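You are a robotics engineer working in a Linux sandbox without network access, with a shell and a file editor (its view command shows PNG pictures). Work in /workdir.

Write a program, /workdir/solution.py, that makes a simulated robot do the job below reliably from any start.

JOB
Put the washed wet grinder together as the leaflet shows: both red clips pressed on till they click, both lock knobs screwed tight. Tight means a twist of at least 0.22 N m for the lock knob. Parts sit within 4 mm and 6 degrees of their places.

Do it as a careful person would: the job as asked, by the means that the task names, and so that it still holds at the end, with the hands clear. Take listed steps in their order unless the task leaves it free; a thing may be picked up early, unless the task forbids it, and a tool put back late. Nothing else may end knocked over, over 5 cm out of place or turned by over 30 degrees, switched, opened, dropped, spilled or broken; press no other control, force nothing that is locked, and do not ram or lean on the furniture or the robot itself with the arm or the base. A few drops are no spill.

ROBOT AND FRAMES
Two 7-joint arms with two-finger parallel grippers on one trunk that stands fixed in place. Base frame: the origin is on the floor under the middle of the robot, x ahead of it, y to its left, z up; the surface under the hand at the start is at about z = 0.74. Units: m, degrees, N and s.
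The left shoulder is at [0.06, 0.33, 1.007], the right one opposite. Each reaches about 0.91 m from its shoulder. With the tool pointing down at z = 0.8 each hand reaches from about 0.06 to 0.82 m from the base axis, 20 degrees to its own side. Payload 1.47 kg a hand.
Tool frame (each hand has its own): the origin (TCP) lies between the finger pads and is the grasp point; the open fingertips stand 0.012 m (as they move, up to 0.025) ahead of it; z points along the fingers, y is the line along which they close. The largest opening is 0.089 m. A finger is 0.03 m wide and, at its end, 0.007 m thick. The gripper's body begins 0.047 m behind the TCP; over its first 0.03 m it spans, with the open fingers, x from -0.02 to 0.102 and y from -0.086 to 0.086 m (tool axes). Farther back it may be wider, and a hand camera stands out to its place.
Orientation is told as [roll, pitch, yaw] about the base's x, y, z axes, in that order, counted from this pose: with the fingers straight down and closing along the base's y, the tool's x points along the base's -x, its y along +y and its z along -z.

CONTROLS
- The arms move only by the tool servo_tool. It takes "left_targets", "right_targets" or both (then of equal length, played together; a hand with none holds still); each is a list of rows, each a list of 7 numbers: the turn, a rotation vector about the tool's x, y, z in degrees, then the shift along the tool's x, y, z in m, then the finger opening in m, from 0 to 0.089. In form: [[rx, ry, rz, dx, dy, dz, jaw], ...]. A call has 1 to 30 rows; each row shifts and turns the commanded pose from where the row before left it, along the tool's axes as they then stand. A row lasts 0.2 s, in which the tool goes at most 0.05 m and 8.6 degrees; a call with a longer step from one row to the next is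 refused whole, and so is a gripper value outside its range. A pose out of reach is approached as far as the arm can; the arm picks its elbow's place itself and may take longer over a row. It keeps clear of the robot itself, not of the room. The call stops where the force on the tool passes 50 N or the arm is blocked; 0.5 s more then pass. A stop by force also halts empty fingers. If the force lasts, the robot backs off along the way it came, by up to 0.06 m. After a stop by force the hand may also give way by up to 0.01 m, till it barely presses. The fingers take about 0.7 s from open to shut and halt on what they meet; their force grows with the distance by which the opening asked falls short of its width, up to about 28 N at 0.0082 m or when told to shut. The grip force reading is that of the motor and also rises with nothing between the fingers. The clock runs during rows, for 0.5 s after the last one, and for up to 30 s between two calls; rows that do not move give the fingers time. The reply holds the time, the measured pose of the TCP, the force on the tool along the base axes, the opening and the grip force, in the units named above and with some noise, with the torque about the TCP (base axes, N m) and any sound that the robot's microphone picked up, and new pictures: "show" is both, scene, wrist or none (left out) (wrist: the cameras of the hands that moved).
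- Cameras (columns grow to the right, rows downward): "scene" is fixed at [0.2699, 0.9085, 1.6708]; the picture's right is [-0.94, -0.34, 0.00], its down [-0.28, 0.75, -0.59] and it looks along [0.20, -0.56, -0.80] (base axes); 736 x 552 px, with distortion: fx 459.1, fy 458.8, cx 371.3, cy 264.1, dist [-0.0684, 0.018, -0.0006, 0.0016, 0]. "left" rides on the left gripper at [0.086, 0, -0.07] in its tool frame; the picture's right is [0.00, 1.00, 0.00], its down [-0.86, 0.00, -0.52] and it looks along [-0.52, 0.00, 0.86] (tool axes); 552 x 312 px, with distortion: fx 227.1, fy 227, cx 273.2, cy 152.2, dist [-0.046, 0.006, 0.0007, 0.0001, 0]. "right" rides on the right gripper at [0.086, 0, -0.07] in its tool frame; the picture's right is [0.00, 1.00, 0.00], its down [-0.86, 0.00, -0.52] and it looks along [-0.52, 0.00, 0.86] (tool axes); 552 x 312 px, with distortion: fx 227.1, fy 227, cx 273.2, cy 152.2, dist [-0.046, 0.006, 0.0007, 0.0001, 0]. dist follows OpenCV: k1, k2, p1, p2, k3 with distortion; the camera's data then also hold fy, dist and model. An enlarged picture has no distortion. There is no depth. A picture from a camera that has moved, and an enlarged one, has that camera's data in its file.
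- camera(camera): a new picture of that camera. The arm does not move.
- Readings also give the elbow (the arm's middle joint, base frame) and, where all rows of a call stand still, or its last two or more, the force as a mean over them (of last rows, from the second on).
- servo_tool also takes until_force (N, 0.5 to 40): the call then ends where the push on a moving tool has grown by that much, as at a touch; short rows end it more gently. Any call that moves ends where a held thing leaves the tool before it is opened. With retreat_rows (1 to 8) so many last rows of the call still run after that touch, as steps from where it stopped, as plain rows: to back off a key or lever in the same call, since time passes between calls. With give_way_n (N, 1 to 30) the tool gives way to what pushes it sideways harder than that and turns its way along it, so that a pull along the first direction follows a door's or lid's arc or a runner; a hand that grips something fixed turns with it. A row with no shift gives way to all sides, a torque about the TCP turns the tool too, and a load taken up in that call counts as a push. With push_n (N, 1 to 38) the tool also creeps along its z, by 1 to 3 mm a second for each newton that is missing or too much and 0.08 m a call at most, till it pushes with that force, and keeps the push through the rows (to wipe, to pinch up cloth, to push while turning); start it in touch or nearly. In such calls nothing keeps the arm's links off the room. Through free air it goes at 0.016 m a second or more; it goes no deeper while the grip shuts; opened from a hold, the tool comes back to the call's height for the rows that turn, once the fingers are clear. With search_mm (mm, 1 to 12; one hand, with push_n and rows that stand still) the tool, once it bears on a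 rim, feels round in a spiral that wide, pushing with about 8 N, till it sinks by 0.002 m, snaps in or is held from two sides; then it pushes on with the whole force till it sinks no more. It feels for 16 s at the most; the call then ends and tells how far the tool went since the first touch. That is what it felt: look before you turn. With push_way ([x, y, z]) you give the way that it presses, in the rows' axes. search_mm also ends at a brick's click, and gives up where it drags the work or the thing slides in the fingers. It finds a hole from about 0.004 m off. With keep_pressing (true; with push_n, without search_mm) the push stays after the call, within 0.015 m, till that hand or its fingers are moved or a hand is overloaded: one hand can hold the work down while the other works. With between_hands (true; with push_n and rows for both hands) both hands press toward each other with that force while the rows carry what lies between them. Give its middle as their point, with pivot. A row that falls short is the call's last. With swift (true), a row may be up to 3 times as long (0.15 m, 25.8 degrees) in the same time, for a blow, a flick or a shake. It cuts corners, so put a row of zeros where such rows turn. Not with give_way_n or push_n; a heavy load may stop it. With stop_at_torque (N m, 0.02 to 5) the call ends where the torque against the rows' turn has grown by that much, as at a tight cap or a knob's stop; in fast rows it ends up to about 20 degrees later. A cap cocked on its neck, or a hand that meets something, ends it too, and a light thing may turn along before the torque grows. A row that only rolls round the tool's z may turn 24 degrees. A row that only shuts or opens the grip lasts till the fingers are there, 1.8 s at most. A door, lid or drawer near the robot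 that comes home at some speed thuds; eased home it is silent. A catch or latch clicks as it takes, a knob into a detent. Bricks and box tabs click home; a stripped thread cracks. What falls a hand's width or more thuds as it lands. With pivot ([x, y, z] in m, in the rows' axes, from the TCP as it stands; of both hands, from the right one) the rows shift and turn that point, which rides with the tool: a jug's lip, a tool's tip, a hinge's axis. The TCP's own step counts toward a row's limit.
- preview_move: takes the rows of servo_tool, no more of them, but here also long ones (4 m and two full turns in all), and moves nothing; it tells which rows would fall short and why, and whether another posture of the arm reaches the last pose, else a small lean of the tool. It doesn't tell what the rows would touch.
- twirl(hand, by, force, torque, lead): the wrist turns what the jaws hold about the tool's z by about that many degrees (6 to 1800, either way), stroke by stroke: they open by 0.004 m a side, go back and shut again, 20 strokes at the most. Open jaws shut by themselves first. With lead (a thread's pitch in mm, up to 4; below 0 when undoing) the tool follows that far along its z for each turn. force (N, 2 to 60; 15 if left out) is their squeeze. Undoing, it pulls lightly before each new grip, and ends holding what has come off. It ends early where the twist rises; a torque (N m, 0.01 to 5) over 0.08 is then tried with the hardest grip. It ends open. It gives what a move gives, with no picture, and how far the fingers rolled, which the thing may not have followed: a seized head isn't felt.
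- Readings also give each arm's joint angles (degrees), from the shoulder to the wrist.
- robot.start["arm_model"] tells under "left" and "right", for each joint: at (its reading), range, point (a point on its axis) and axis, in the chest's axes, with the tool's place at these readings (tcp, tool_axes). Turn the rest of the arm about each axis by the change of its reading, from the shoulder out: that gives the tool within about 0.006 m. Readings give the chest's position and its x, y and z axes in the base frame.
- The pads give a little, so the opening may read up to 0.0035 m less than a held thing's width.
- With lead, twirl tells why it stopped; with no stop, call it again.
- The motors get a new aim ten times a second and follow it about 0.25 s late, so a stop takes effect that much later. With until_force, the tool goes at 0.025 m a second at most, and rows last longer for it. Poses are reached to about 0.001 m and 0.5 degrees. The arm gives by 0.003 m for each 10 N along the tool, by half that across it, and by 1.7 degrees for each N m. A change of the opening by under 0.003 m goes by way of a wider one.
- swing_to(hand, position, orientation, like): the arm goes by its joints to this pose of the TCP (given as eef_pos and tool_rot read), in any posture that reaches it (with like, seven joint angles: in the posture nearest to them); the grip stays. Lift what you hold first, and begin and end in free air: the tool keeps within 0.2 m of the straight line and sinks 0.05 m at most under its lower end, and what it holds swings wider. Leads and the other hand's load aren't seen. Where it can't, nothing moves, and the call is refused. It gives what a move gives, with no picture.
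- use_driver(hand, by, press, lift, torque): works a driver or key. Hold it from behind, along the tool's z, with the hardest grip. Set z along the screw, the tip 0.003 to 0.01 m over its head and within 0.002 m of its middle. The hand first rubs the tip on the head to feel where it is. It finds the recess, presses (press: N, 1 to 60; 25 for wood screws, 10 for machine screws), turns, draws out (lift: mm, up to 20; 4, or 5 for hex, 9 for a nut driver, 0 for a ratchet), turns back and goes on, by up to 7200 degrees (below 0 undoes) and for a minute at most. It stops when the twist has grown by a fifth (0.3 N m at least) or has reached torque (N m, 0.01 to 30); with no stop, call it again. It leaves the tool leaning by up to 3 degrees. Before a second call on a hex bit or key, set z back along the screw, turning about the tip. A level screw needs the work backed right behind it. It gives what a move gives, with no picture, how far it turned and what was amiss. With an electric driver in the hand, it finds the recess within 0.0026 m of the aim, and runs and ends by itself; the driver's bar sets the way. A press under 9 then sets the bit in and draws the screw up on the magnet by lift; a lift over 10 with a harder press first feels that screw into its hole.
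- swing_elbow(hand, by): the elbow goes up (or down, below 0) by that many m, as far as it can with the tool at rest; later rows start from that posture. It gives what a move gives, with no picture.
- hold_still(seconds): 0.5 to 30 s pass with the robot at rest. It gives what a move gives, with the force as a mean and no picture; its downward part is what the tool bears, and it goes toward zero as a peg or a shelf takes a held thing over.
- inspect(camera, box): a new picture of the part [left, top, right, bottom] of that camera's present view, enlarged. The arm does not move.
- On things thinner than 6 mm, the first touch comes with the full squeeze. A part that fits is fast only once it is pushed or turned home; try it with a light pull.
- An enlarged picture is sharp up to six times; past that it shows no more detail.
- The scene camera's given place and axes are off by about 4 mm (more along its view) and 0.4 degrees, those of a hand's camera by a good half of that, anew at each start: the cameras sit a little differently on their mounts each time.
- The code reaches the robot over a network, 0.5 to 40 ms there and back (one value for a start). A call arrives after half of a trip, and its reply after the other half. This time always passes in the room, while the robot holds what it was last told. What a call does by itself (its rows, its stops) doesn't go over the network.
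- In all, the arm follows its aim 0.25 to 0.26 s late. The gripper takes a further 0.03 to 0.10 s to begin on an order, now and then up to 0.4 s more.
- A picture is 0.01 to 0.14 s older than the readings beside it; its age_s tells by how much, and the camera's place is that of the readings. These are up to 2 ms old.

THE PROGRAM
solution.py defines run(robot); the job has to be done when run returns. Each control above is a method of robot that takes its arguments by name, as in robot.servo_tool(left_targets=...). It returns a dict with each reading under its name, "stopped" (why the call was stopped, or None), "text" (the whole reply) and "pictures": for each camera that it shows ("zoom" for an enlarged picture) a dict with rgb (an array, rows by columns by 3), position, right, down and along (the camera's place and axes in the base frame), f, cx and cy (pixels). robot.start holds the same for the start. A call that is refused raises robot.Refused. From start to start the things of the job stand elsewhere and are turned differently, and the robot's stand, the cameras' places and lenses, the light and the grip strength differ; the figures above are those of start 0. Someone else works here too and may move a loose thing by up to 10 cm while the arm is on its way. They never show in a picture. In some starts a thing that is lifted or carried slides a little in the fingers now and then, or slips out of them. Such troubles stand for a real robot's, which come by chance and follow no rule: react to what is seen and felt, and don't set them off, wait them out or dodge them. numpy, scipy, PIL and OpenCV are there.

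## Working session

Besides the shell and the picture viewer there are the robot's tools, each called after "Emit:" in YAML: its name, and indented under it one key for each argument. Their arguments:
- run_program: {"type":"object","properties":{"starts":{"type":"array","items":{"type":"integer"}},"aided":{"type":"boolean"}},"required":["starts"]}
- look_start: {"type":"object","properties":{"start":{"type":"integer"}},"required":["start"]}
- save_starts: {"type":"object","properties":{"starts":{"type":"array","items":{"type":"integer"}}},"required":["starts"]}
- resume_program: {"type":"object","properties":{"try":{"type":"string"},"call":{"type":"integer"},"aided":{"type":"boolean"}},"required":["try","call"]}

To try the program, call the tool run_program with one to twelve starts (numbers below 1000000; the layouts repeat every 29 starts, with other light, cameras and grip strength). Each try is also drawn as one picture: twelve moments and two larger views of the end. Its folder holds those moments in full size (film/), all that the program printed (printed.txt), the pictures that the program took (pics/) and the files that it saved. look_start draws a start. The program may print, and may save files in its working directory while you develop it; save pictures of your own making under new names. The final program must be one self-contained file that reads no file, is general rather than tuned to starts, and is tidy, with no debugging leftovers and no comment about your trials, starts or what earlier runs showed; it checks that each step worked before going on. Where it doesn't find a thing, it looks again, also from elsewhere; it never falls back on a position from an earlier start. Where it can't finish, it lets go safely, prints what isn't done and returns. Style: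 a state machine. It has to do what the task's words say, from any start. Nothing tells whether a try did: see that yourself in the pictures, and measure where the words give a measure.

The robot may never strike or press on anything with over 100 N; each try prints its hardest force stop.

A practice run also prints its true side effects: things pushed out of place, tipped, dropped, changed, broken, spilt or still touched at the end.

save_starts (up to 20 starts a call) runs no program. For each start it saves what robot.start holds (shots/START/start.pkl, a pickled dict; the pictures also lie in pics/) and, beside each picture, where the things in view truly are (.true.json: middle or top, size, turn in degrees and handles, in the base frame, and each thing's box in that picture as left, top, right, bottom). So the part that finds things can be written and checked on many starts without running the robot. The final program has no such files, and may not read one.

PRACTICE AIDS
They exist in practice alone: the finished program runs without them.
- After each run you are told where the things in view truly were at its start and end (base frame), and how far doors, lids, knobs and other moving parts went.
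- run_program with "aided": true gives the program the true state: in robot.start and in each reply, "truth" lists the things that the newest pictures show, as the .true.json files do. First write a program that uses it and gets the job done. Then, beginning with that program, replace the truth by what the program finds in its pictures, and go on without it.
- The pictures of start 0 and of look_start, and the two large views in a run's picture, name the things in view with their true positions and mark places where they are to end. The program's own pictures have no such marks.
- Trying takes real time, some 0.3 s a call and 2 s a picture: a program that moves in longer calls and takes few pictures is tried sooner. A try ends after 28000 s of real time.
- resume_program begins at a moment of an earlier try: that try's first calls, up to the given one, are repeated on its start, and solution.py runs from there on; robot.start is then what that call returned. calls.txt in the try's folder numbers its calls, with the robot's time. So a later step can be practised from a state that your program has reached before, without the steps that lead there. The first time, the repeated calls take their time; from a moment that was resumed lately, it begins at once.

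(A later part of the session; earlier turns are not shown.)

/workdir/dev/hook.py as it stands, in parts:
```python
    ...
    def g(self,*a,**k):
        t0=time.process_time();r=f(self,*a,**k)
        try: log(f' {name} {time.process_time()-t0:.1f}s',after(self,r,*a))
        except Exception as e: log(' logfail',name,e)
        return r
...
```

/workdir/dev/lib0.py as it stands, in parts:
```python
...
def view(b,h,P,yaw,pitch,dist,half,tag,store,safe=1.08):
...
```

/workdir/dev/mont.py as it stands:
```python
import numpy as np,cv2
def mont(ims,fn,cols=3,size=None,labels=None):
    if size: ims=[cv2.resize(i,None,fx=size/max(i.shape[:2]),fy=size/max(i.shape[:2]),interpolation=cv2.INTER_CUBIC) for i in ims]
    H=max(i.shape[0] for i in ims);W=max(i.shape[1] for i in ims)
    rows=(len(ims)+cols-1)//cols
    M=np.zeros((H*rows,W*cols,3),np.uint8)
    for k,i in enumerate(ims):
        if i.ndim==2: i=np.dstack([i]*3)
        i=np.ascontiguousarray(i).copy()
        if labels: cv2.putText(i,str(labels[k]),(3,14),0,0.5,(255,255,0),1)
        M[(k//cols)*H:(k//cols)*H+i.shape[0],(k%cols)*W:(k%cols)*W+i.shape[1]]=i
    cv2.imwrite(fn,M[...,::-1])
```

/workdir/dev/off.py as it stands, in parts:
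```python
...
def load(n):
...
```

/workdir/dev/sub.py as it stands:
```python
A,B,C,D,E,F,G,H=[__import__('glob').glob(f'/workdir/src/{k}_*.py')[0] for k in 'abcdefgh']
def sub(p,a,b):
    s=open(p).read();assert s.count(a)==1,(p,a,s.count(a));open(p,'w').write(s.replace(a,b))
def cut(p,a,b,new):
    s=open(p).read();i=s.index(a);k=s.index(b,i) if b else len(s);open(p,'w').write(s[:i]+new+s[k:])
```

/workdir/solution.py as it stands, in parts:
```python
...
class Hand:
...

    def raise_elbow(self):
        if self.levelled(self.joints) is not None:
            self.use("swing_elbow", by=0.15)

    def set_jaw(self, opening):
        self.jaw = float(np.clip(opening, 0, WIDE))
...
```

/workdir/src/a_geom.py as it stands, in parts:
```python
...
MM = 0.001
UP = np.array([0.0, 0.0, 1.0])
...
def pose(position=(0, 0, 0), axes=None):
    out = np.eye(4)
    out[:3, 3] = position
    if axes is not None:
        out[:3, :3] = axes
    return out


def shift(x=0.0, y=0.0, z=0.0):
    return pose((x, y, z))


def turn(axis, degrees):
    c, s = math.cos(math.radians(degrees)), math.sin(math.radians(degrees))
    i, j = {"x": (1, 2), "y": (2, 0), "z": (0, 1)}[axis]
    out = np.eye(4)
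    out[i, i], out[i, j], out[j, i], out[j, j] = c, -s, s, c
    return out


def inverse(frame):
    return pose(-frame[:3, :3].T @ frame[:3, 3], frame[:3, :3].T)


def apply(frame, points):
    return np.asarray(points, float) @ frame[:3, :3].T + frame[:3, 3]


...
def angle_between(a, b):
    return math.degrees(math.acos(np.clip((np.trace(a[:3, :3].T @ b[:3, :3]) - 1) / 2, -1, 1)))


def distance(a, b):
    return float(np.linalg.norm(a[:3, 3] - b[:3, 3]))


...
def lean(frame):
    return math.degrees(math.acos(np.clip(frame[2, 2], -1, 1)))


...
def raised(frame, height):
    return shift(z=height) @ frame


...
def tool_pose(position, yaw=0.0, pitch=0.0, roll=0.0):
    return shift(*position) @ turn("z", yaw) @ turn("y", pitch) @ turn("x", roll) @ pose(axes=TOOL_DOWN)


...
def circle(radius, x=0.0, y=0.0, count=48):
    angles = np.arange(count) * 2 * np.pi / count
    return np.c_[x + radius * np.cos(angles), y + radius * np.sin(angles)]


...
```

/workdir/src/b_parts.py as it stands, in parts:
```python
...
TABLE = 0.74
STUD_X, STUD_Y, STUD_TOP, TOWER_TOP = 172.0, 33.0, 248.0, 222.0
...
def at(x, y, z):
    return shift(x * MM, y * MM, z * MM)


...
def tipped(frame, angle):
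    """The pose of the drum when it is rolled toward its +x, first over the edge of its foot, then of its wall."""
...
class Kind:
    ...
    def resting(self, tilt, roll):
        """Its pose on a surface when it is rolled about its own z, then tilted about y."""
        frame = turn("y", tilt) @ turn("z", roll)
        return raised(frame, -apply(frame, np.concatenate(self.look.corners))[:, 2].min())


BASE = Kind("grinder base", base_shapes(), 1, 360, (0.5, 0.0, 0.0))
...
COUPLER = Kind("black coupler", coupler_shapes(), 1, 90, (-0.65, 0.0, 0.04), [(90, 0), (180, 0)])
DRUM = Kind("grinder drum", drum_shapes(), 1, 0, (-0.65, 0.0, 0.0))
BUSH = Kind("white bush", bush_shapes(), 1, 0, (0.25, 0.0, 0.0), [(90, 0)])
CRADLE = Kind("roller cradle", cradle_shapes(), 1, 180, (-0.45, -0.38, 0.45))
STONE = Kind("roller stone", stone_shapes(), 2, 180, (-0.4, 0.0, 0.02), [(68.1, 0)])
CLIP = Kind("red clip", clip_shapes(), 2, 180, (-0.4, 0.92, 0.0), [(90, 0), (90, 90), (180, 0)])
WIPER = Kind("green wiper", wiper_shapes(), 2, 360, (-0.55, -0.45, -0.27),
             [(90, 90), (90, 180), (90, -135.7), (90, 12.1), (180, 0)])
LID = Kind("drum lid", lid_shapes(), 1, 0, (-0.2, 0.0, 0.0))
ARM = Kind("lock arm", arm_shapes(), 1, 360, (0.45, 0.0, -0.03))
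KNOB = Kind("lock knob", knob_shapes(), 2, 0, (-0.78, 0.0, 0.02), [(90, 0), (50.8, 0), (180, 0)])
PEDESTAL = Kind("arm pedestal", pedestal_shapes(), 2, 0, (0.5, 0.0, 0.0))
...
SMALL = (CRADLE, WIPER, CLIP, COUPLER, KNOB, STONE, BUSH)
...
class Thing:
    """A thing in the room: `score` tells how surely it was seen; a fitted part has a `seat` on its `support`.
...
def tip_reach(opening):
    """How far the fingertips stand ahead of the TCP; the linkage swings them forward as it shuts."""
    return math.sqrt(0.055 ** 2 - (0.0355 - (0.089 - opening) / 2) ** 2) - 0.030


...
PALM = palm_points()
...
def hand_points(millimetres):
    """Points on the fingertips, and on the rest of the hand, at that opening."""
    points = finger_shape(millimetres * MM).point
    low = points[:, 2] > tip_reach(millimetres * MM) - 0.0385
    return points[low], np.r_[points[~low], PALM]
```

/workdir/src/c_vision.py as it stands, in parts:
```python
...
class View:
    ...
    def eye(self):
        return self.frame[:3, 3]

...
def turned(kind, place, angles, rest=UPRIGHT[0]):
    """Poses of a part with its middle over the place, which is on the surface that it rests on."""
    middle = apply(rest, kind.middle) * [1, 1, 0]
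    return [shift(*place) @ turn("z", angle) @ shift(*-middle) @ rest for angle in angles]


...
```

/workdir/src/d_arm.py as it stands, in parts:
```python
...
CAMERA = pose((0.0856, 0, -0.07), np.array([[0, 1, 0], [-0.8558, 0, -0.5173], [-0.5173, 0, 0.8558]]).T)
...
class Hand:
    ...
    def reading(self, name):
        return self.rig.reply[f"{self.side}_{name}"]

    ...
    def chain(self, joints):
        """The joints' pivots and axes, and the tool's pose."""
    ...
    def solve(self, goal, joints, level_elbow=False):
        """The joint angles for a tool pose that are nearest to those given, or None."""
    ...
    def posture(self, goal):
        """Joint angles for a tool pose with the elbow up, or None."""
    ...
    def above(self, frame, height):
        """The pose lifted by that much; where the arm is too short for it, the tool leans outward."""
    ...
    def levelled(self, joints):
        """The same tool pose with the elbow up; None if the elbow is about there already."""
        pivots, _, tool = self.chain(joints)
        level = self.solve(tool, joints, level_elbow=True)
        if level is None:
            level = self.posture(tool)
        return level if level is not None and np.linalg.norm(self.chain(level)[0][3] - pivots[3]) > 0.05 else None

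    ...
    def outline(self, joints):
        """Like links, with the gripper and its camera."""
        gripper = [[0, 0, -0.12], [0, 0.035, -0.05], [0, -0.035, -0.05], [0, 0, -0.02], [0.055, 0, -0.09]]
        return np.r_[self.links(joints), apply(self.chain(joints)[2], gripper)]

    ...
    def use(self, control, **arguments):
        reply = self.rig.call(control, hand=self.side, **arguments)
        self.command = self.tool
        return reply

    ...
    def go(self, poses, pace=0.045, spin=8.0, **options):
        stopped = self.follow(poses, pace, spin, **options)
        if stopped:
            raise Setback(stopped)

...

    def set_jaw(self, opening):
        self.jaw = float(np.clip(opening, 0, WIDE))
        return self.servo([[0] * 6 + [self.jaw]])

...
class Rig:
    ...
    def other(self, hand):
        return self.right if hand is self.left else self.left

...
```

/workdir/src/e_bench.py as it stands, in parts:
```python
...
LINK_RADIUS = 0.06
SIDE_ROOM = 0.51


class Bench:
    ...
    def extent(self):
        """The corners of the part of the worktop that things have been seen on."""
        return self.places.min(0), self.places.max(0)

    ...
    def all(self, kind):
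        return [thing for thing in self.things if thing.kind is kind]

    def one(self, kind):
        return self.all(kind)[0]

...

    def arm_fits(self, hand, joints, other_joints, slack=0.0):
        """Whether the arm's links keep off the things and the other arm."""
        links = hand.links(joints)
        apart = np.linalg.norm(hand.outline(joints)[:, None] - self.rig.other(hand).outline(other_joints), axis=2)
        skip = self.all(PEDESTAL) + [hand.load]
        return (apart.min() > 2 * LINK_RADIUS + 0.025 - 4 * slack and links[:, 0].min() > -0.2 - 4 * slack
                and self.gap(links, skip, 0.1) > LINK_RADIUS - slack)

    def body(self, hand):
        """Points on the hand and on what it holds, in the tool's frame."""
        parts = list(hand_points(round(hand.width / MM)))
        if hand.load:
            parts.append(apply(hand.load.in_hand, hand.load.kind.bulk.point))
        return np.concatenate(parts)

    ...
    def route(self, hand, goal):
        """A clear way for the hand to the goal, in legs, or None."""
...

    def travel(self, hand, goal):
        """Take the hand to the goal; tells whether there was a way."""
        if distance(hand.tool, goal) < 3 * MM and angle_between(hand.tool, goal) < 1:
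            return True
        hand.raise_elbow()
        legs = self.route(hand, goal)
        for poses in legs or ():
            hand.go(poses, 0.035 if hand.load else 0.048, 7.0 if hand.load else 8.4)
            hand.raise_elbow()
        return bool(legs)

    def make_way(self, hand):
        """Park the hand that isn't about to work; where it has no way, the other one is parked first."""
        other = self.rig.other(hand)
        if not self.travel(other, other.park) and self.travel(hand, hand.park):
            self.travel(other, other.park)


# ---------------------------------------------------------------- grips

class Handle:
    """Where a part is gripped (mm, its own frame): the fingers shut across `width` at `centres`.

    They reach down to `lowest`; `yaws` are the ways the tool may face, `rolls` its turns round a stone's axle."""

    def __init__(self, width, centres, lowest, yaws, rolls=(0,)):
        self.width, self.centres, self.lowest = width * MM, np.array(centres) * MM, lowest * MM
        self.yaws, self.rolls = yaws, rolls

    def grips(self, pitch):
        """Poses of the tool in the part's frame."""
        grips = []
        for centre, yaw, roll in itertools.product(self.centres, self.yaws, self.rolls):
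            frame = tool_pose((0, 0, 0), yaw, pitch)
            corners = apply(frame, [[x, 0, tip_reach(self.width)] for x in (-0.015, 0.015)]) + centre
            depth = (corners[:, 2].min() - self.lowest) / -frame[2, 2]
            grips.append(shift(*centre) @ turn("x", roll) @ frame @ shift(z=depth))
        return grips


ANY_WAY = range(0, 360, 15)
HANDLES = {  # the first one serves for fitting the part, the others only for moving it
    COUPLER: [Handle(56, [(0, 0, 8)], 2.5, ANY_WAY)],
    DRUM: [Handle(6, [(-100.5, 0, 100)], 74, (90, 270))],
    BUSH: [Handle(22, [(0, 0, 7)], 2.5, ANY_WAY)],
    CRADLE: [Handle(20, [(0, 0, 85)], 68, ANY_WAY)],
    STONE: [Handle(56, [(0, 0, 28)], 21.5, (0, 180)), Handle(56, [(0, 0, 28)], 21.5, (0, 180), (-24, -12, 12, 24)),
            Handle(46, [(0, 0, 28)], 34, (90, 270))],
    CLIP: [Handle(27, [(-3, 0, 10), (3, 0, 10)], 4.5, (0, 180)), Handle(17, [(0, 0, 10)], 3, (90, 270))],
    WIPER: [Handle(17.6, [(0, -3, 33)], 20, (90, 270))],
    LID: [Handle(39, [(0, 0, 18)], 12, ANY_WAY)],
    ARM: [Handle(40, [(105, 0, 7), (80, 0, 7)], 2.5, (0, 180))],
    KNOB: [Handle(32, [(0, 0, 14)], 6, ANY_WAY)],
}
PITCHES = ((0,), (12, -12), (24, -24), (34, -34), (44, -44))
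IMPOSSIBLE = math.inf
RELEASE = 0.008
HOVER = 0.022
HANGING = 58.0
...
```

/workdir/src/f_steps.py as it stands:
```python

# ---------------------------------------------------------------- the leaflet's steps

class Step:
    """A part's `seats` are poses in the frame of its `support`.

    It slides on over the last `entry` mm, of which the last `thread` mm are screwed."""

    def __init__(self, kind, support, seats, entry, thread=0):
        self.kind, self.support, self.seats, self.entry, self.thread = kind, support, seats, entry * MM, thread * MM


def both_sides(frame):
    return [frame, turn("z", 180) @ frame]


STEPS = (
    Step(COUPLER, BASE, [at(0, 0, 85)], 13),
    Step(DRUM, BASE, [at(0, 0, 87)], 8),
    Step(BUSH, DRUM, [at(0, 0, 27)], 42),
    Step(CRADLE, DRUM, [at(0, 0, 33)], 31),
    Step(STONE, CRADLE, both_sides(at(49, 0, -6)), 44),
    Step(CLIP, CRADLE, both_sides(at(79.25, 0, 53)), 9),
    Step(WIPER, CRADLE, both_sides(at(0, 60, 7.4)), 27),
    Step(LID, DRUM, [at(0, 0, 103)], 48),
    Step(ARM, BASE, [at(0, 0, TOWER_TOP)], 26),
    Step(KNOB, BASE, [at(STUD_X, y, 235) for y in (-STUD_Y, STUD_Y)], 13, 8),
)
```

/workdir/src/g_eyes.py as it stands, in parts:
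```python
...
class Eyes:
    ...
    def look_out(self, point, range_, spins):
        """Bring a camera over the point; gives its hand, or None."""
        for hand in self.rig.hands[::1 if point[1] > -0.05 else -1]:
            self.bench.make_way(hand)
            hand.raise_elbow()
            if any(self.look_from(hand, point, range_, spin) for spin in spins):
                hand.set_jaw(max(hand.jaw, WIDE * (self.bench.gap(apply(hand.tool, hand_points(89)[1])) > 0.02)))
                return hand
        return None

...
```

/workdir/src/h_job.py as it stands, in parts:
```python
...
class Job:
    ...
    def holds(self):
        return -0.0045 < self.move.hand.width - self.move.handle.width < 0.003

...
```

```bash
cd /workdir; cat > /tmp/e2.py <<'EOF'
exec(open('/workdir/dev/sub.py').read())
sub(E,'''SIDE_ROOM = 0.51
''','''SIDE_ROOM = 0.51
WOUND = math.radians(75)
''')
cut(E,'''    def arm_fits(self''','''    def body(self''','''    def arms_apart(self, hand, joints, other_joints):
        lines = hand.outline(joints)[:, None] - self.rig.other(hand).outline(other_joints)
        return np.linalg.norm(lines, axis=2).min() - 2 * LINK_RADIUS

    def arm_fits(self, hand, joints, other_joints, slack=0.0):
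        """Whether the arm's links keep off the things and the other arm."""
        links = hand.links(joints)
        return (self.arms_apart(hand, joints, other_joints) > 0.025 - 4 * slack and links[:, 0].min() > -0.2 - 4 * slack
                and self.gap(links, self.all(PEDESTAL) + [hand.load], 0.1) > LINK_RADIUS - slack)

''')
cut(E,'''    def travel(self''','''    def make_way''','''    def unwind(self, hand):
        """Rise clear of the things and swing the arm, by its joints, back to the posture with the elbow up."""
        body, other_joints = self.body(hand), self.rig.other(hand).joints
        high = hand.above(hand.tool, max(0.0, TABLE + 0.34 - hand.tool[2, 3]))
        first, last = hand.solve(high, hand.joints), hand.posture(high)
        if first is None or last is None:
            return
        way = np.r_[np.linspace(hand.joints, first, 4)[1:], np.linspace(first, last, 16)]
        if all(self.arm_fits(hand, joints, other_joints, 0.003)
               and self.gap(apply(hand.chain(joints)[2], body), [hand.load]) > 0.02 for joints in way):
            hand.go([high], 0.03)
            hand.use("swing_to", position=list(hand.reading("eef_pos")), orientation=list(hand.reading("tool_rot")),
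                     like=np.degrees(last).tolist())

    def raise_elbow(self, hand):
        if abs(hand.joints[2]) > WOUND and not (hand.load and hand.load.kind is DRUM):
            self.unwind(hand)
        if hand.levelled(hand.joints) is not None:
            hand.use("swing_elbow", by=0.15)

    def travel(self, hand, goal):
        """Take the hand to the goal; tells whether there was a way."""
        if distance(hand.tool, goal) < 3 * MM and angle_between(hand.tool, goal) < 1:
            return True
        self.raise_elbow(hand)
        legs = self.route(hand, goal)
        for poses in legs or ():
            hand.go(poses, 0.035 if hand.load else 0.048, 7.0 if hand.load else 8.4)
            if hand.levelled(hand.joints) is not None:
                hand.use("swing_elbow", by=0.15)
        return bool(legs)

''')
# keep the elbow swing in one place
sub(E,'''        if hand.levelled(hand.joints) is not None:
            hand.use("swing_elbow", by=0.15)

    def travel''','''        hand.raise_elbow()

    def travel''')
sub(E,'''            if hand.levelled(hand.joints) is not None:
                hand.use("swing_elbow", by=0.15)
''','''            hand.raise_elbow()
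''')
sub(E,'''    def raise_elbow(self, hand):
''','''    def ready(self, hand):
        """Bring the arm into the posture that routes start from."""
''')
sub(E,'self.raise_elbow(hand)','self.ready(hand)')
sub(D,'''    def set_jaw''','''    def raise_elbow(self):
        if self.levelled(self.joints) is not None:
            self.use("swing_elbow", by=0.15)

    def set_jaw''')
cut(E,'''# ---------------------------------------------------------------- grips''',None,'''# ---------------------------------------------------------------- grips

class Grip:
    """The tool's pose in a part's frame; the fingers shut across `width` and reach `depth` down beside the part."""

    def __init__(self, frame, width, depth, cost):
        self.frame, self.width, self.depth, self.cost = frame, width, depth, cost


class Handle:
    """Where an upright part is gripped (mm, its own frame): the fingers shut across `width` at `centres`.

    They reach down to `lowest`; `yaws` are the ways the tool may face, `rolls` its turns round a stone's axle."""

    def __init__(self, width, centres, lowest, yaws, rolls=(0,)):
        self.width, self.centres, self.lowest = width * MM, np.array(centres) * MM, lowest * MM
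        self.yaws, self.rolls = yaws, rolls

    def poses(self, pitch):
        for centre, yaw, roll in itertools.product(self.centres, self.yaws, self.rolls):
            frame = tool_pose((0, 0, 0), yaw, pitch)
            corners = apply(frame, [[x, 0, tip_reach(self.width)] for x in (-0.015, 0.015)]) + centre
            depth = (corners[:, 2].min() - self.lowest) / -frame[2, 2]
            yield shift(*centre) @ turn("x", roll) @ frame @ shift(z=depth)


ANY_WAY = range(0, 360, 15)
HANDLES = {  # the first one serves for fitting the part, the others only for moving it
    COUPLER: [Handle(56, [(0, 0, 8)], 2.5, ANY_WAY)],
    DRUM: [Handle(6, [(-100.5, 0, 100)], 74, (90, 270))],
    BUSH: [Handle(22, [(0, 0, 7)], 2.5, ANY_WAY)],
    CRADLE: [Handle(20, [(0, 0, 85)], 68, ANY_WAY)],
    STONE: [Handle(56, [(0, 0, 28)], 21.5, (0, 180)), Handle(56, [(0, 0, 28)], 21.5, (0, 180), (-24, -12, 12, 24)),
            Handle(46, [(0, 0, 28)], 34, (90, 270))],
    CLIP: [Handle(27, [(-3, 0, 10), (3, 0, 10)], 4.5, (0, 180)), Handle(17, [(0, 0, 10)], 3, (90, 270))],
    WIPER: [Handle(17.6, [(0, -3, 33)], 20, (90, 270))],
    LID: [Handle(39, [(0, 0, 18)], 12, ANY_WAY)],
    ARM: [Handle(40, [(105, 0, 7), (80, 0, 7)], 2.5, (0, 180))],
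    KNOB: [Handle(32, [(0, 0, 14)], 6, ANY_WAY)],
}
PITCHES = ((0,), (12, -12), (24, -24), (34, -34), (44, -44))


@functools.lru_cache(maxsize=None)
def upright_grips(kind, handles=None, tiers=None):
    """The grips by the first so many handles, at the first so many tiers of pitch."""
    return [Grip(frame, handle.width, kind.high[2] - handle.lowest, 0.8 * tier + 0.5 * rank)
            for rank, handle in enumerate(HANDLES[kind][:handles]) for tier, group in enumerate(PITCHES[:tiers])
            for pitch in group for frame in handle.poses(pitch)]


def pinches(kind, before, after, drop):
    """Grips on a part that rests at `before`, by which it can be swung about y and let go `drop` above `after`.

    The tool leans one way at first and the other way at last, less far to the side of its camera."""
    body, edges = apply(before, kind.look.corners[0]), apply(before, kind.look.point)
    low, high = body[:, 1].min(), body[:, 1].max()
    flanks = [body[np.abs(body[:, 1] - y) < 0.8 * MM] for y in (low, high)]
    proud = edges[np.abs(edges[:, 1] - (low + high) / 2) > (high - low) / 2 + 0.5 * MM]
    tips = np.array([[x, (low + high) / 2, z] for x in np.arange(-0.06, 0.06, MM) for z in np.arange(0, 0.05, MM)])
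    swing, grips = lean(before) - lean(after), []
    for yaw, pitch in ((0, 0.58 * swing), (180, -0.42 * swing)):
        axes = tool_pose((0, 0, 0), yaw, pitch)[:3, :3]

        def overlap_with(points, half_width):
            local = (points - tips[:, None]) @ axes
            return np.max(-local[..., 2] * (np.abs(local[..., 0]) < half_width), axis=1, initial=0)

        corners = tips[:, None] + np.outer([-0.015, 0.015], axes[:, 0])
        heights = np.minimum(corners[..., 2], apply(after @ inverse(before), corners)[..., 2] + drop).min(1)
        bite = np.minimum(*(overlap_with(flank, 0.013) for flank in flanks))
        bite *= (heights > 2.4 * MM) & (overlap_with(proud, 0.0165) == 0)
        aside = np.abs((apply(before, kind.middle) - tips) @ axes[:, 0])
        best = np.argmax(np.minimum(bite, 0.02) - 0.2 * aside + (bite > 5 * MM))
        if bite[best] > 5 * MM:
            frame = inverse(before) @ pose(tips[best], axes) @ shift(z=-tip_reach(high - low))
            grips.append(Grip(frame, high - low, edges[:, 2].max() - corners[best, :, 2].min(), 2.0 * (pitch < 0)))
    return grips


# ---------------------------------------------------------------- planning

IMPOSSIBLE = math.inf
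RELEASE = 0.008
HOVER = 0.022
HANGING = 58.0
FALLEN = 30.0


def alike(kind, frame):
    """The poses in which a part looks the same."""
    return [frame @ turn("z", angle) for angle in range(0, 360, kind.period or 15)]


class Move:
    """One part taken by one hand from where it lies to a target pose."""

    def __init__(self, cost, hand, thing, grip, opening, target):
        self.cost, self.hand, self.thing, self.grip = cost, hand, thing, grip
        self.opening, self.origin, self.target = opening, thing.frame, target


def cheapest(moves):
    return min(filter(None, moves), key=lambda move: move.cost, default=None)


class Planner:
    """Chooses hands, grips and places."""

    def __init__(self, bench):
        self.bench, self.rig = bench, bench.rig
        self.parked = {hand: hand.posture(hand.park) for hand in self.rig.hands}
        self.movers = dict.fromkeys(self.rig.hands, 2.5)
        self.failed = []

    def arm_cost(self, hand, tool, rise):
        """The cost of the arm's posture with the tool at this pose, and straight above it."""
        cost, parked = 0.0, self.parked[self.rig.other(hand)]
        for frame in (tool, raised(tool, rise)):
            joints = hand.posture(frame)
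            if joints is None or not self.bench.arm_fits(hand, joints, parked):
                return IMPOSSIBLE
            degrees = np.abs(np.degrees(joints))
            cost = max(cost, (max(0, degrees[6] - 120) / 30) ** 2 + (max(0, degrees[3] - 158) / 12) ** 2
                       + (max(0, 62 - degrees[3]) / 14) ** 2 + (max(0, degrees[4] - 50) / 30) ** 2
                       + (max(0, 0.07 - self.bench.arms_apart(hand, joints, parked)) / 0.02) ** 2)
        return cost

    def hand_cost(self, tool, openings, thing, frame):
        """The cost of how near the hand comes to things, with `thing` standing at `frame`, and of a poor view."""
        tips, rest = (apply(tool, np.concatenate(points))
                      for points in zip(*(hand_points(round(opening / MM)) for opening in openings)))
        tips, rest = (np.r_[points, points + 0.018 * UP] for points in (tips, rest))
        tip_gap = self.bench.gap(tips, [thing], 0.012)
        rest_gap = min(self.bench.gap(rest, [thing], 0.02), Thing(thing.kind, frame).gap(apply(tool, PALM), 0.02),
                       rest[:, 2].min() - TABLE)
        if tip_gap < 1.2 * MM or rest_gap < 3.5 * MM or tips[:, 2].min() < TABLE + 1.5 * MM:
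            return IMPOSSIBLE
        slant = 180 - lean(tool @ CAMERA)
        return (max(0, 0.01 - tip_gap) / 0.005) ** 2 + (max(0, 0.016 - rest_gap) / 0.007) ** 2 + max(0, slant - 35) / 15

    def history_cost(self, hand, tool):
        """A hand that has failed costs more, and most with a grip like the one that it failed with."""
        return sum(1 + 2 * (angle_between(tool, tried) < 40) for other, tried in self.failed if other is hand)

    def pick_cost(self, hand, thing, grip):
        """The cost of taking the thing with this grip, and the best opening."""
        tool, width = thing.frame @ grip.frame, grip.width
        cost = self.arm_cost(hand, tool, 0.07) + self.history_cost(hand, tool)
        if cost == IMPOSSIBLE:
            return cost, None
        return min((cost + extra + self.hand_cost(tool, (width, width + spare), thing, thing.frame), width + spare)
                   for spare, extra in ((0.018, 0.0), (0.009, 0.6)))

    def put_cost(self, hand, thing, grip, target, rise):
        tool, openings = target @ grip.frame, (grip.width, grip.width + RELEASE)
        cost = self.arm_cost(hand, tool, rise)
        return cost if cost == IMPOSSIBLE else cost + self.hand_cost(tool, openings, thing, target)

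    def best_move(self, hands, thing, grips, targets, rise):
        """The best way to take the thing to any of the target poses, or None; `hands` maps each to its cost."""
        def outlay(way):
            return hands[way[0]] + way[1].cost

        best, least, puts = None, IMPOSSIBLE, {}
        for start, ways in itertools.groupby(sorted(itertools.product(hands, grips), key=outlay), outlay):
            picks = [(*self.pick_cost(hand, thing, grip), hand, grip) for hand, grip in ways if start < least]
            for (cost, opening, hand, grip), target in itertools.product(sorted(picks, key=lambda pick: pick[0]), targets):
                if start + cost < least:
                    key = (hand, grip.width, *np.round(target @ grip.frame, 3).flat)
                    if key not in puts:
                        puts[key] = self.put_cost(hand, thing, grip, target, rise)
                    total = start + cost + puts[key] + angle_between(thing.frame, target) / 600
                    if total < least:
                        best, least = Move(total, hand, thing, grip, opening, target), total
        return best

    def fitting(self, fitters, thing, seat, targets, tiers=4):
        """The best move that takes the thing straight to a seat, or None."""
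        if thing.kind is DRUM:
            return self.rolling_move(fitters, thing, targets)
        grips = upright_grips(thing.kind, 1, 1 if seat.thread else tiers)
        return self.best_move(fitters, thing, grips, targets, seat.entry + 0.014)

    def free_spots(self, thing):
        """Places among the parts with room round them, those in easy reach of both hands first."""
        low, high = self.bench.extent
        spots = [np.array([x, y, TABLE]) for x in np.arange(low[0] + 0.02, high[0], 0.025)
                 for y in np.arange(low[1], high[1], 0.025)]
        ring = np.c_[circle(thing.kind.radius, count=12), np.full(12, 0.005)]
        ring = np.r_[ring, ring * [0.5, 0.5, 1], [[0, 0, 0.005]]]
        ranked = []
        for spot in spots:
            room = self.bench.gap(spot + ring, [thing], 0.07)
            strain = sum((np.linalg.norm((spot - hand.shoulder)[:2]) - 0.48) ** 2 for hand in self.rig.hands)
            if room > 0.02 and spot[0] - thing.kind.radius > low[0] - 0.02:
                ranked.append((30 * strain + 20 * (0.07 - room), spot))
        kept = []
        for _, spot in sorted(ranked, key=lambda item: item[0]):
            if all(np.linalg.norm(spot - other) > 0.05 for other in kept):
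                kept.append(spot)
        return kept[:8]

    def relay(self, thing, rest, move_to, move_on):
        """A move (from `move_to`) that rests the thing at a free spot where `move_on` finds its next move, or None."""
        kind, origin, best = thing.kind, thing.frame, None
        angles = range(0, 360 if lean(rest) > FALLEN else kind.period or 1, 45)
        for spot in self.free_spots(thing):
            for staged in turned(kind, spot, angles, rest):
                thing.frame = staged
                onward = move_on()
                thing.frame = origin
                move = onward and (best is None or onward.cost < best.cost) and move_to(staged)
                if move:
                    move.cost += onward.cost
                    best = cheapest([best, move])
            if best:
                return best
        return None

    def staging(self, fitters, thing, seat, targets):
        """A move to a free spot from which an upright thing can be taken on to a seat, or None."""
        def move_to(staged):
            if thing.kind is DRUM:
                return self.rolling_move(self.movers, thing, alike(DRUM, staged))
            return self.best_move(self.movers, thing, upright_grips(thing.kind), alike(thing.kind, staged), 0.04)

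        return self.relay(thing, np.eye(4), move_to, lambda: self.fitting(fitters, thing, seat, targets, 2))

    def righting(self, thing):
        """A move that stands a fallen thing up, or an overturned one on its side; else one that turns it to suit."""
        kind, tilt = thing.kind, lean(thing.frame)
        roll = math.degrees(math.atan2(thing.frame[2, 1], -thing.frame[2, 0]))
        swings, spots = [], self.free_spots(thing)
        for before, after in [(kind.resting(tilt, angle), kind.resting(max(0.0, tilt - 90), angle))
                              for angle in (range(0, 360, 90) if tilt > 170 else [roll])]:
            for drop in (0.0, 3 * MM, 6 * MM):
                swings.append((pinches(kind, before, after, drop), raised(after, drop)))

        def swing():
            moves = (self.best_move(self.movers, thing, grips, turned(kind, spot, range(0, 360, 30), after), 0.04)
                     for grips, after in swings for spot in spots)
            return next(filter(None, moves), None)

        rest = kind.resting(tilt, roll)
        level = pinches(kind, rest, rest, 0.0)
        return swing() or self.relay(thing, rest, lambda staged: self.best_move(self.movers, thing, level, [staged], 0.04),
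                                     swing)

    def rolling_cost(self, hand, drum, frame, grip):
        """The cost of rolling the drum over its edge between standing at `frame` and hanging from the hand."""
        edge = apply(frame, [0.104, 0, -0.02])
        if edge[2] < TABLE:
            borne = edge[0] > self.bench.extent[0][0] - 0.02
        else:
            base = self.bench.one(BASE)
            borne = BASE.bulk.holds(apply(inverse(base.frame), [edge]), -0.011)[0]
        cost = self.hand_cost(frame @ grip.frame, (0.004, 0.024), drum, frame) if borne else IMPOSSIBLE
        for angle in np.linspace(0, HANGING, 4):
            if cost < IMPOSSIBLE:
                points = apply(tipped(frame, angle), DRUM.bulk.point)
                points = points[(points[:, 2] > frame[2, 3] + 0.025) | (edge[2] < TABLE)]
                gap = self.bench.gap(points, [drum, self.bench.one(COUPLER)], 0.025)
                cost += IMPOSSIBLE if angle and gap < 0.004 else ((0.025 - gap) / 0.02) ** 2
                cost += self.arm_cost(hand, tipped(frame, angle) @ grip.frame, 0.1) / 4
        return cost

    def rolling_move(self, hands, drum, targets):
        """The drum is too heavy to be held level by friction, so it is rolled up, carried hanging and rolled down."""
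        moves = []
        for hand, grip in itertools.product(hands, upright_grips(DRUM, 1, 1)):
            ups = [(self.rolling_cost(hand, drum, frame, grip) + self.history_cost(hand, frame @ grip.frame), frame)
                   for frame in alike(DRUM, drum.frame)]
            downs = [(self.rolling_cost(hand, drum, on_foot(target), grip), target) for target in targets]
            for (up, origin), (down, target) in itertools.product(ups, downs):
                if up + down < IMPOSSIBLE:
                    cost = hands[hand] + up + down + angle_between(origin, target) / 200
                    moves.append(Move(cost, hand, drum, grip, 0.024, target))
                    moves[-1].origin = origin
        return cheapest(moves)


def on_foot(target):
    """Where the drum would stand on its foot; on the coupler it sits a little higher."""
    return raised(target, -3 * MM) if target[2, 3] > TABLE + 0.04 else target
''')
open(F,'w').write('''

# ---------------------------------------------------------------- the leaflet's steps

class Seat:
    """The place of one part, as a pose in the frame of its `support`.

    The part slides on over the last `entry` mm, of which the last `thread` mm are screwed."""

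    def __init__(self, kind, support, frame, entry, thread=0):
        self.kind, self.support, self.frame, self.entry, self.thread = kind, support, frame, entry * MM, thread * MM


def on_both_sides(kind, frame, entry):
    return [Seat(kind, CRADLE, turn("z", angle) @ frame, entry) for angle in (0, 180)]


SEATS = (
    Seat(COUPLER, BASE, at(0, 0, 85), 13),
    Seat(DRUM, BASE, at(0, 0, 87), 8),
    Seat(BUSH, DRUM, at(0, 0, 27), 42),
    Seat(CRADLE, DRUM, at(0, 0, 33), 31),
    *on_both_sides(STONE, at(49, 0, -6), 44),
    *on_both_sides(CLIP, at(79.25, 0, 53), 9),
    *on_both_sides(WIPER, at(0, 60, 7.4), 27),
    Seat(LID, DRUM, at(0, 0, 103), 48),
    Seat(ARM, BASE, at(0, 0, TOWER_TOP), 26),
    Seat(KNOB, BASE, at(STUD_X, -STUD_Y, 235), 13, 8),
    Seat(KNOB, BASE, at(STUD_X, STUD_Y, 235), 13, 8),
)
''')
EOF
python3 /tmp/e2.py; cat > /tmp/t1.py <<'EOF'
exec(open('/workdir/dev/off.py').read())
for kind in SMALL:
    for rest in kind.rests[1:]:
        tilt=lean(rest);roll=math.degrees(math.atan2(rest[2,1],-rest[2,0]))
        for r in (range(0,360,90) if tilt>170 else [roll]):
            b,a=kind.resting(tilt,r),kind.resting(max(0,tilt-90),r);out=[]
            t0=time.time()
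            for drop in (0,.003,.006):
                out.append([(round(g.width/MM,1),round(g.depth/MM,1),(apply(g.frame,[0,0,tip_reach(g.width)])/MM).round(1).tolist()) for g in pinches(kind,b,a,drop)])
            print(kind.name,round(tilt),round(r),'%.1fs'%(time.time()-t0),[len(o) for o in out],next((o[0] for o in out if o),None),'level',[(round(g.width/MM,1),(apply(g.frame,[0,0,tip_reach(g.width)])/MM).round(1).tolist()) for g in pinches(kind,b,b,0)][:1])
EOF
export OMP_NUM_THREADS=1 OPENBLAS_NUM_THREADS=1; python3 /tmp/t1.py
```

```text
green wiper 90 90 0.2s [0, 0, 0] None level [(np.float64(17.6), [0.0, -4.9, 51.0])]
green wiper 90 180 0.2s [0, 0, 0] None level [(np.float64(15.8), [-5.8, -0.0, 51.0])]
green wiper 90 -136 0.2s [2, 2, 2] (np.float64(23.6), np.float64(20.5), [2.3, -2.2, 28.0]) level [(np.float64(23.6), [-6.3, 6.2, 51.0])]
green wiper 90 12 0.2s [0, 0, 0] None level []
green wiper 180 0 0.2s [2, 2, 2] (np.float64(15.8), np.float64(36.9), [4.0, 0.0, 25.0]) level [(np.float64(15.8), [-18.0, 0.0, 41.0])]
green wiper 180 90 0.1s [0, 0, 0] None level [(np.float64(17.6), [-0.0, 2.0, 41.0])]
green wiper 180 180 0.2s [0, 0, 0] None level [(np.float64(15.8), [-18.0, -0.0, 41.0])]
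green wiper 180 270 0.1s [2, 2, 2] (np.float64(17.6), np.float64(34.9), [-0.0, 13.0, 23.0]) level [(np.float64(17.6), [-0.0, 2.0, 41.0])]
red clip 90 0 0.0s [2, 2, 2] (np.float64(26.8), np.float64(13.6), [-6.6, 0.0, 12.0]) level [(np.float64(26.8), [5.4, 0.0, 9.0])]
red clip 90 90 0.1s [2, 2, 2] (np.float64(16.7), np.float64(23.7), [-0.0, 1.6, 12.0]) level [(np.float64(16.7), [0.0, -10.4, 9.0])]
red clip 180 0 0.0s [1, 2, 2] (np.float64(26.8), np.float64(14.7), [-6.0, 0.0, 5.5]) level [(np.float64(26.8), [-0.0, 0.0, 14.5])]
red clip 180 90 0.1s [2, 2, 2] (np.float64(16.7), np.float64(14.4), [0.0, -1.0, 2.5]) level [(np.float64(16.7), [0.0, -1.0, 14.5])]
red clip 180 180 0.1s [1, 2, 2] (np.float64(26.8), np.float64(14.7), [6.0, 0.0, 5.5]) level [(np.float64(26.8), [0.0, 0.0, 14.5])]
red clip 180 270 0.0s [2, 2, 2] (np.float64(16.7), np.float64(14.4), [-0.0, 1.0, 2.5]) level [(np.float64(16.7), [-0.0, 1.0, 14.5])]
black coupler 90 0 0.0s [2, 2, 2] (np.float64(56.0), np.float64(51.9), [12.0, 0.0, 12.0]) level [(np.float64(56.0), [25.0, 0.0, 8.0])]
black coupler 180 0 0.0s [2, 2, 2] (np.float64(56.0), np.float64(12.9), [16.0, 0.0, 1.0]) level [(np.float64(56.0), [-0.0, 0.0, 13.0])]
black coupler 180 90 0.0s [2, 2, 2] (np.float64(56.0), np.float64(12.9), [0.0, -16.0, 1.0]) level [(np.float64(56.0), [-0.0, 0.0, 13.0])]
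black coupler 180 180 0.0s [2, 2, 2] (np.float64(56.0), np.float64(12.9), [-16.0, -0.0, 1.0]) level [(np.float64(56.0), [0.0, 0.0, 13.0])]
black coupler 180 270 0.1s [2, 2, 2] (np.float64(56.0), np.float64(12.9), [-0.0, 16.0, 1.0]) level [(np.float64(56.0), [0.0, -0.0, 13.0])]
lock knob 90 0 0.1s [2, 2, 2] (np.float64(31.4), np.float64(28.3), [0.7, 0.0, 12.0]) level [(np.float64(31.4), [12.7, 0.0, 11.0])]
lock knob 51 0 0.1s [2, 2, 2] (np.float64(31.4), np.float64(30.6), [3.9, 0.0, 8.4]) level [(np.float64(31.4), [9.4, 0.0, 4.0])]
lock knob 180 0 0.1s [2, 2, 2] (np.float64(31.4), np.float64(18.9), [4.0, 0.0, 7.0]) level [(np.float64(31.4), [-0.0, 0.0, 19.0])]
lock knob 180 90 0.1s [2, 2, 2] (np.float64(31.4), np.float64(18.9), [0.0, -4.0, 7.0]) level [(np.float64(31.4), [-0.0, 0.0, 19.0])]
lock knob 180 180 0.1s [2, 2, 2] (np.float64(31.4), np.float64(18.9), [-4.0, -0.0, 7.0]) level [(np.float64(31.4), [0.0, 0.0, 19.0])]
lock knob 180 270 0.1s [2, 2, 2] (np.float64(31.4), np.float64(18.9), [-0.0, 4.0, 7.0]) level [(np.float64(31.4), [0.0, -0.0, 19.0])]
roller stone 68 0 0.0s [2, 2, 2] (np.float64(56.0), np.float64(43.9), [-0.0, 0.0, 19.4]) level [(np.float64(56.0), [26.2, 0.0, 17.5])]
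white bush 90 0 0.1s [0, 0, 0] None level [(np.float64(22.0), [8.0, 0.0, 6.0])]
```

```bash
cd /workdir; cat > /tmp/e3.py <<'EOF'
exec(open('/workdir/dev/sub.py').read())
cut(E,'def pinches(','# ---------------------------------------------------------------- planning','''def pinches(kind, before, after):
    """Grips by which a part that rests at `before` can be swung about y to `after`, each with the pose to let go at.

    The tool leans one way at first and the other way at last, less far to the side of its camera."""
    points = apply(before, kind.look.point)
    low, high = points[:, 1].min(), points[:, 1].max()
    flanks = [points[np.abs(points[:, 1] - y) < 0.05 * MM] for y in (low, high)]
    tips = np.array([[x, (low + high) / 2, z] for x in np.arange(-0.06, 0.06, MM) for z in np.arange(0, 0.05, MM)])
    swing, found = lean(before) - lean(after), []
    for yaw, pitch in ((0, 0.58 * swing), (180, -0.42 * swing)):
        axes = tool_pose((0, 0, 0), yaw, pitch)[:3, :3]
        corners = tips[:, None] + np.outer([-0.015, 0.015], axes[:, 0])
        drop = np.maximum(0, 2.4 * MM - apply(after @ inverse(before), corners)[..., 2].min(1))
        on_pads = [(flank - tips[:, None]) @ axes for flank in flanks]
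        bite = np.min([(-local[..., 2] * (np.abs(local[..., 0]) < 0.013)).max(1) for local in on_pads], 0)
        aside = np.abs((apply(before, kind.middle) - tips) @ axes[:, 0])
        sound = (bite > 5 * MM) & (drop < 0.01) & (corners[..., 2].min(1) > 2.4 * MM)
        best = np.argmax(sound + np.minimum(bite, 0.02) - 0.2 * aside - 2 * drop)
        if sound[best]:
            frame = inverse(before) @ pose(tips[best], axes) @ shift(z=-tip_reach(high - low))
            depth = points[:, 2].max() - corners[best, :, 2].min()
            found.append((Grip(frame, high - low, depth, 2.0 * (pitch < 0)), raised(after, drop[best])))
    return found


''')
cut(E,'    def righting(self','    def rolling_cost','''    def righting(self, thing):
        """A move that stands a fallen thing up, or lays an overturned one on its side; else one that turns it to suit."""
        kind, tilt = thing.kind, lean(thing.frame)
        roll = math.degrees(math.atan2(thing.frame[2, 1], -thing.frame[2, 0]))
        rest, spots = kind.resting(tilt, roll), self.free_spots(thing)
        swings = [pinch for angle in (range(0, 360, 90) if tilt > 170 else [roll])
                  for pinch in pinches(kind, kind.resting(tilt, angle), kind.resting(max(0.0, tilt - 90), angle))]
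        level = [grip for grip, _ in pinches(kind, rest, rest)]

        def swing():
            moves = (cheapest(self.best_move(self.movers, thing, [grip], turned(kind, spot, range(0, 360, 30), after), 0.04)
                              for grip, after in swings) for spot in spots)
            return next(filter(None, moves), None)

        def move_to(staged):
            return self.best_move(self.movers, thing, level, [staged], 0.04)

        direct = swing()
        return direct if direct and direct.cost < DEAR + 4 else cheapest([direct, self.relay(thing, rest, move_to, swing)])

''')
sub(E,'FALLEN = 30.0\n','FALLEN = 30.0\nDEAR = 8.0\n')
EOF
python3 /tmp/e3.py; cat > /tmp/t1.py <<'EOF'
exec(open('/workdir/dev/off.py').read())
for kind in SMALL:
    for rest in kind.rests[1:]:
        tilt=lean(rest);roll=math.degrees(math.atan2(rest[2,1],-rest[2,0]))
        for r in (range(0,180,90) if tilt>170 else [roll]):
            b,a=kind.resting(tilt,r),kind.resting(max(0,tilt-90),r)
            d=lambda P,a:[(round(float(g.width/MM),1),round(float(g.depth/MM)),(apply(g.frame,[0,0,tip_reach(g.width)])/MM).round(0).tolist(),round(float(t[2,3]-a[2,3])/MM,1)) for g,t in P]
            print(kind.name,round(tilt),round(r),d(pinches(kind,b,a),a),'level',d(pinches(kind,b,b),b)[:1])
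EOF
export OMP_NUM_THREADS=1 OPENBLAS_NUM_THREADS=1; python3 /tmp/t1.py
```

```text
green wiper 90 90 [(25.6, 36, [4.0, 7.0, 15.0], 0.0), (25.6, 36, [4.0, 4.0, 15.0], 0.0)] level [(25.6, 36, [4.0, -5.0, 22.0], 0.0)]
green wiper 90 180 [(39.1, 22, [6.0, 12.0, 14.0], 0.0), (39.1, 23, [3.0, 12.0, 18.0], 0.0)] level [(39.1, 23, [-6.0, 12.0, 22.0], 0.0)]
green wiper 90 -136 [] level []
green wiper 90 12 [] level []
green wiper 180 0 [(39.1, 40, [11.0, 12.0, 28.0], 5.8), (39.1, 35, [7.0, 12.0, 26.0], 4.5)] level [(39.1, 41, [4.0, 12.0, 41.0], 0.0)]
green wiper 180 90 [(25.6, 41, [4.0, 4.0, 29.0], 0.0), (25.6, 41, [4.0, 6.0, 32.0], 0.4)] level [(25.6, 41, [4.0, 17.0, 41.0], 0.0)]
red clip 90 0 [(26.8, 14, [-7.0, 0.0, 12.0], 0.0), (26.8, 14, [-4.0, 0.0, 14.0], 0.3)] level [(26.8, 14, [5.0, 0.0, 9.0], 0.0)]
red clip 90 90 [(16.7, 24, [-0.0, 2.0, 12.0], 0.0), (16.7, 24, [0.0, -1.0, 14.0], 0.3)] level [(16.7, 24, [0.0, -10.0, 9.0], 0.0)]
red clip 180 0 [(26.8, 14, [-3.0, 0.0, 3.0], 0.2), (26.8, 15, [-6.0, 0.0, 6.0], 0.0)] level [(26.8, 15, [-0.0, 0.0, 15.0], 0.0)]
red clip 180 90 [(16.7, 14, [0.0, -2.0, 3.0], 0.2), (16.7, 15, [-0.0, 1.0, 6.0], 0.0)] level [(16.7, 15, [-0.0, 0.0, 15.0], 0.0)]
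black coupler 90 0 [(56.0, 53, [13.0, 0.0, 12.0], 0.0), (56.0, 53, [16.0, 0.0, 14.0], 0.3)] level [(56.0, 53, [25.0, 0.0, 8.0], 0.0)]
black coupler 180 0 [(56.0, 13, [16.0, 0.0, 1.0], 0.0), (56.0, 13, [13.0, 0.0, 4.0], 0.0)] level [(56.0, 13, [-0.0, 0.0, 13.0], 0.0)]
black coupler 180 90 [(56.0, 13, [0.0, -16.0, 1.0], 0.0), (56.0, 13, [0.0, -13.0, 4.0], 0.0)] level [(56.0, 13, [-0.0, 0.0, 13.0], 0.0)]
lock knob 90 0 [(31.4, 28, [1.0, 0.0, 12.0], 0.0), (31.4, 29, [4.0, 0.0, 14.0], 0.3)] level [(31.4, 28, [13.0, 0.0, 11.0], 0.0)]
lock knob 51 0 [(31.4, 31, [3.0, 0.0, 8.0], 0.2), (31.4, 31, [8.0, 0.0, 10.0], 0.0)] level [(31.4, 30, [9.0, 0.0, 4.0], 0.0)]
lock knob 180 0 [(31.4, 19, [8.0, 0.0, 7.0], 3.9), (31.4, 19, [6.0, 0.0, 10.0], 4.6)] level [(31.4, 19, [-0.0, 0.0, 19.0], 0.0)]
lock knob 180 90 [(31.4, 19, [0.0, -8.0, 7.0], 3.9), (31.4, 19, [0.0, -6.0, 10.0], 4.6)] level [(31.4, 19, [-0.0, 0.0, 19.0], 0.0)]
roller stone 68 0 [(56.0, 53, [8.0, 0.0, 14.0], 0.0), (56.0, 48, [7.0, 0.0, 20.0], 0.0)] level [(56.0, 59, [26.0, 0.0, 18.0], 0.0)]
white bush 90 0 [(22.0, 19, [-4.0, 0.0, 3.0], 8.6)] level [(22.0, 19, [8.0, 0.0, 6.0], 0.0)]
```

```bash
cd /workdir; cat > /tmp/e3.py <<'EOF'
exec(open('/workdir/dev/sub.py').read())
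cut(E,'def pinches(','# ---------------------------------------------------------------- planning','''def pinches(kind, before, after):
    """Grips by which a part that rests at `before` can be swung about y to `after`, each with the pose to let go at.

    The tool leans one way at first and the other way at last, less far to the side of its camera.
    A wiper may be caught askew, since that only turns it about its own length."""
    points = apply(before, kind.look.point)
    across, askew = points[:, 1], 4 * MM if kind is WIPER else 0.05 * MM
    tips = np.array([[x, 0, z] for x in np.arange(-0.05, 0.05, 1.5 * MM) for z in np.arange(0, 0.04, MM)])
    swing, found = lean(before) - lean(after), []
    for yaw, pitch in ((0, 0.58 * swing), (180, -0.42 * swing)):
        axes = tool_pose((0, 0, 0), yaw, pitch)[:3, :3]
        corners = tips[:, None] + np.outer([-0.015, 0.015], axes[:, 0])
        drop = np.maximum(0, 2.4 * MM - apply(after @ inverse(before), corners)[..., 2].min(1))
        aside, _, behind = np.moveaxis((tips[:, None] - points) @ axes, 2, 0)
        caught = (np.abs(aside) < 0.016) & (behind > -MM)
        low, high = np.where(caught, across, 1).min(1), np.where(caught, across, -1).max(1)
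        bite = np.minimum(*((behind * (np.abs(aside) < 0.013) * (np.abs(across - edge[:, None]) < askew)).max(1)
                            for edge in (low, high)))
        off_centre = np.abs((apply(before, kind.middle) - tips) @ axes[:, 0])
        sound = (bite > 5 * MM) & (drop < 0.01) & (corners[..., 2].min(1) > 2.4 * MM) & (high - low > 0.012)
        best = np.argmax(sound + np.minimum(bite, 0.02) - 0.2 * off_centre - 2 * drop)
        if sound[best]:
            width, tip = high[best] - low[best], tips[best] + [0, (low[best] + high[best]) / 2, 0]
            frame = inverse(before) @ pose(tip, axes) @ shift(z=-tip_reach(width))
            depth = points[:, 2].max() - corners[best, :, 2].min()
            found.append((Grip(frame, width, depth, 2.0 * (pitch < 0)), raised(after, drop[best])))
    return found


''')
EOF
python3 /tmp/e3.py; export OMP_NUM_THREADS=1 OPENBLAS_NUM_THREADS=1; time python3 /tmp/t1.py
```

```text
green wiper 90 90 [(25.6, 36, [4.0, 7.0, 16.0], 0.0), (25.6, 36, [4.0, 4.0, 16.0], 0.0)] level [(25.6, 36, [4.0, -5.0, 22.0], 0.0)]
green wiper 90 180 [(39.1, 22, [6.0, 12.0, 16.0], 0.0), (39.1, 23, [3.0, 12.0, 24.0], 0.0)] level [(39.1, 23, [-6.0, 12.0, 22.0], 0.0)]
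green wiper 90 -136 [(23.6, 20, [2.0, -2.0, 30.0], 0.0), (23.6, 20, [1.0, -1.0, 28.0], 0.0)] level [(23.6, 19, [-5.0, 5.0, 18.0], 0.0)]
green wiper 90 12 [(19.1, 16, [-6.0, 1.0, 12.0], 0.1), (17.9, 16, [-4.0, 0.0, 15.0], 0.0)] level [(15.9, 16, [5.0, -3.0, 18.0], 0.0)]
green wiper 180 0 [(19.1, 34, [3.0, 2.0, 22.0], 0.0), (19.1, 31, [-3.0, 2.0, 22.0], 0.0)] level [(39.1, 41, [3.0, 12.0, 41.0], 0.0)]
green wiper 180 90 [(25.6, 41, [4.0, 4.0, 29.0], 0.0), (25.6, 38, [4.0, 6.0, 29.0], 0.9)] level [(23.5, 41, [3.0, 12.0, 41.0], 0.0)]
red clip 90 0 [(26.8, 14, [-7.0, 0.0, 12.0], 0.1), (26.8, 14, [-4.0, 0.0, 15.0], 0.0)] level [(26.8, 14, [5.0, 0.0, 9.0], 0.0)]
red clip 90 90 [(16.7, 24, [-0.0, 2.0, 12.0], 0.1), (16.7, 24, [0.0, -1.0, 15.0], 0.0)] level [(16.7, 24, [0.0, -10.0, 9.0], 0.0)]
red clip 180 0 [(26.8, 14, [-3.0, 0.0, 3.0], 0.7), (26.8, 15, [-6.0, 0.0, 6.0], 0.4)] level [(26.8, 15, [0.0, 0.0, 15.0], 0.0)]
red clip 180 90 [(16.7, 14, [0.0, -2.0, 3.0], 0.2), (16.7, 15, [-0.0, 1.0, 6.0], 0.0)] level [(16.7, 15, [0.0, -0.0, 15.0], 0.0)]
black coupler 90 0 [(56.0, 53, [13.0, 0.0, 12.0], 0.1), (56.0, 53, [16.0, 0.0, 15.0], 0.0)] level [(56.0, 53, [25.0, 0.0, 9.0], 0.0)]
black coupler 180 0 [(56.0, 13, [15.0, 0.0, 1.0], 0.0), (56.0, 13, [14.0, 0.0, 4.0], 0.3)] level [(56.0, 13, [0.0, 0.0, 13.0], 0.0)]
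black coupler 180 90 [(56.0, 13, [0.0, -15.0, 1.0], 0.0), (56.0, 13, [0.0, -14.0, 4.0], 0.3)] level [(56.0, 13, [0.0, -0.0, 13.0], 0.0)]
lock knob 90 0 [(31.4, 28, [1.0, 0.0, 12.0], 0.1), (31.4, 29, [4.0, 0.0, 15.0], 0.0)] level [(31.4, 28, [13.0, 0.0, 12.0], 0.0)]
lock knob 51 0 [(31.4, 31, [4.0, 0.0, 8.0], 0.0), (31.4, 31, [8.0, 0.0, 10.0], 0.0)] level [(31.4, 30, [9.0, 0.0, 4.0], 0.0)]
lock knob 180 0 [(31.4, 19, [8.0, 0.0, 7.0], 3.9), (31.4, 19, [6.0, 0.0, 10.0], 5.1)] level [(31.4, 19, [0.0, 0.0, 19.0], 0.0)]
lock knob 180 90 [(31.4, 19, [0.0, -8.0, 7.0], 3.9), (31.4, 19, [0.0, -6.0, 10.0], 5.1)] level [(31.4, 19, [0.0, -0.0, 19.0], 0.0)]
roller stone 68 0 [(56.0, 53, [8.0, 0.0, 14.0], 0.0), (56.0, 57, [13.0, 0.0, 12.0], 0.0)] level [(56.0, 59, [26.0, 0.0, 18.0], 0.0)]
white bush 90 0 [(22.0, 19, [-4.0, 0.0, 3.0], 9.1)] level [(22.0, 19, [8.0, 0.0, 6.0], 0.0)]
real	0m10.488s
user	0m7.870s
sys	0m2.615s
```

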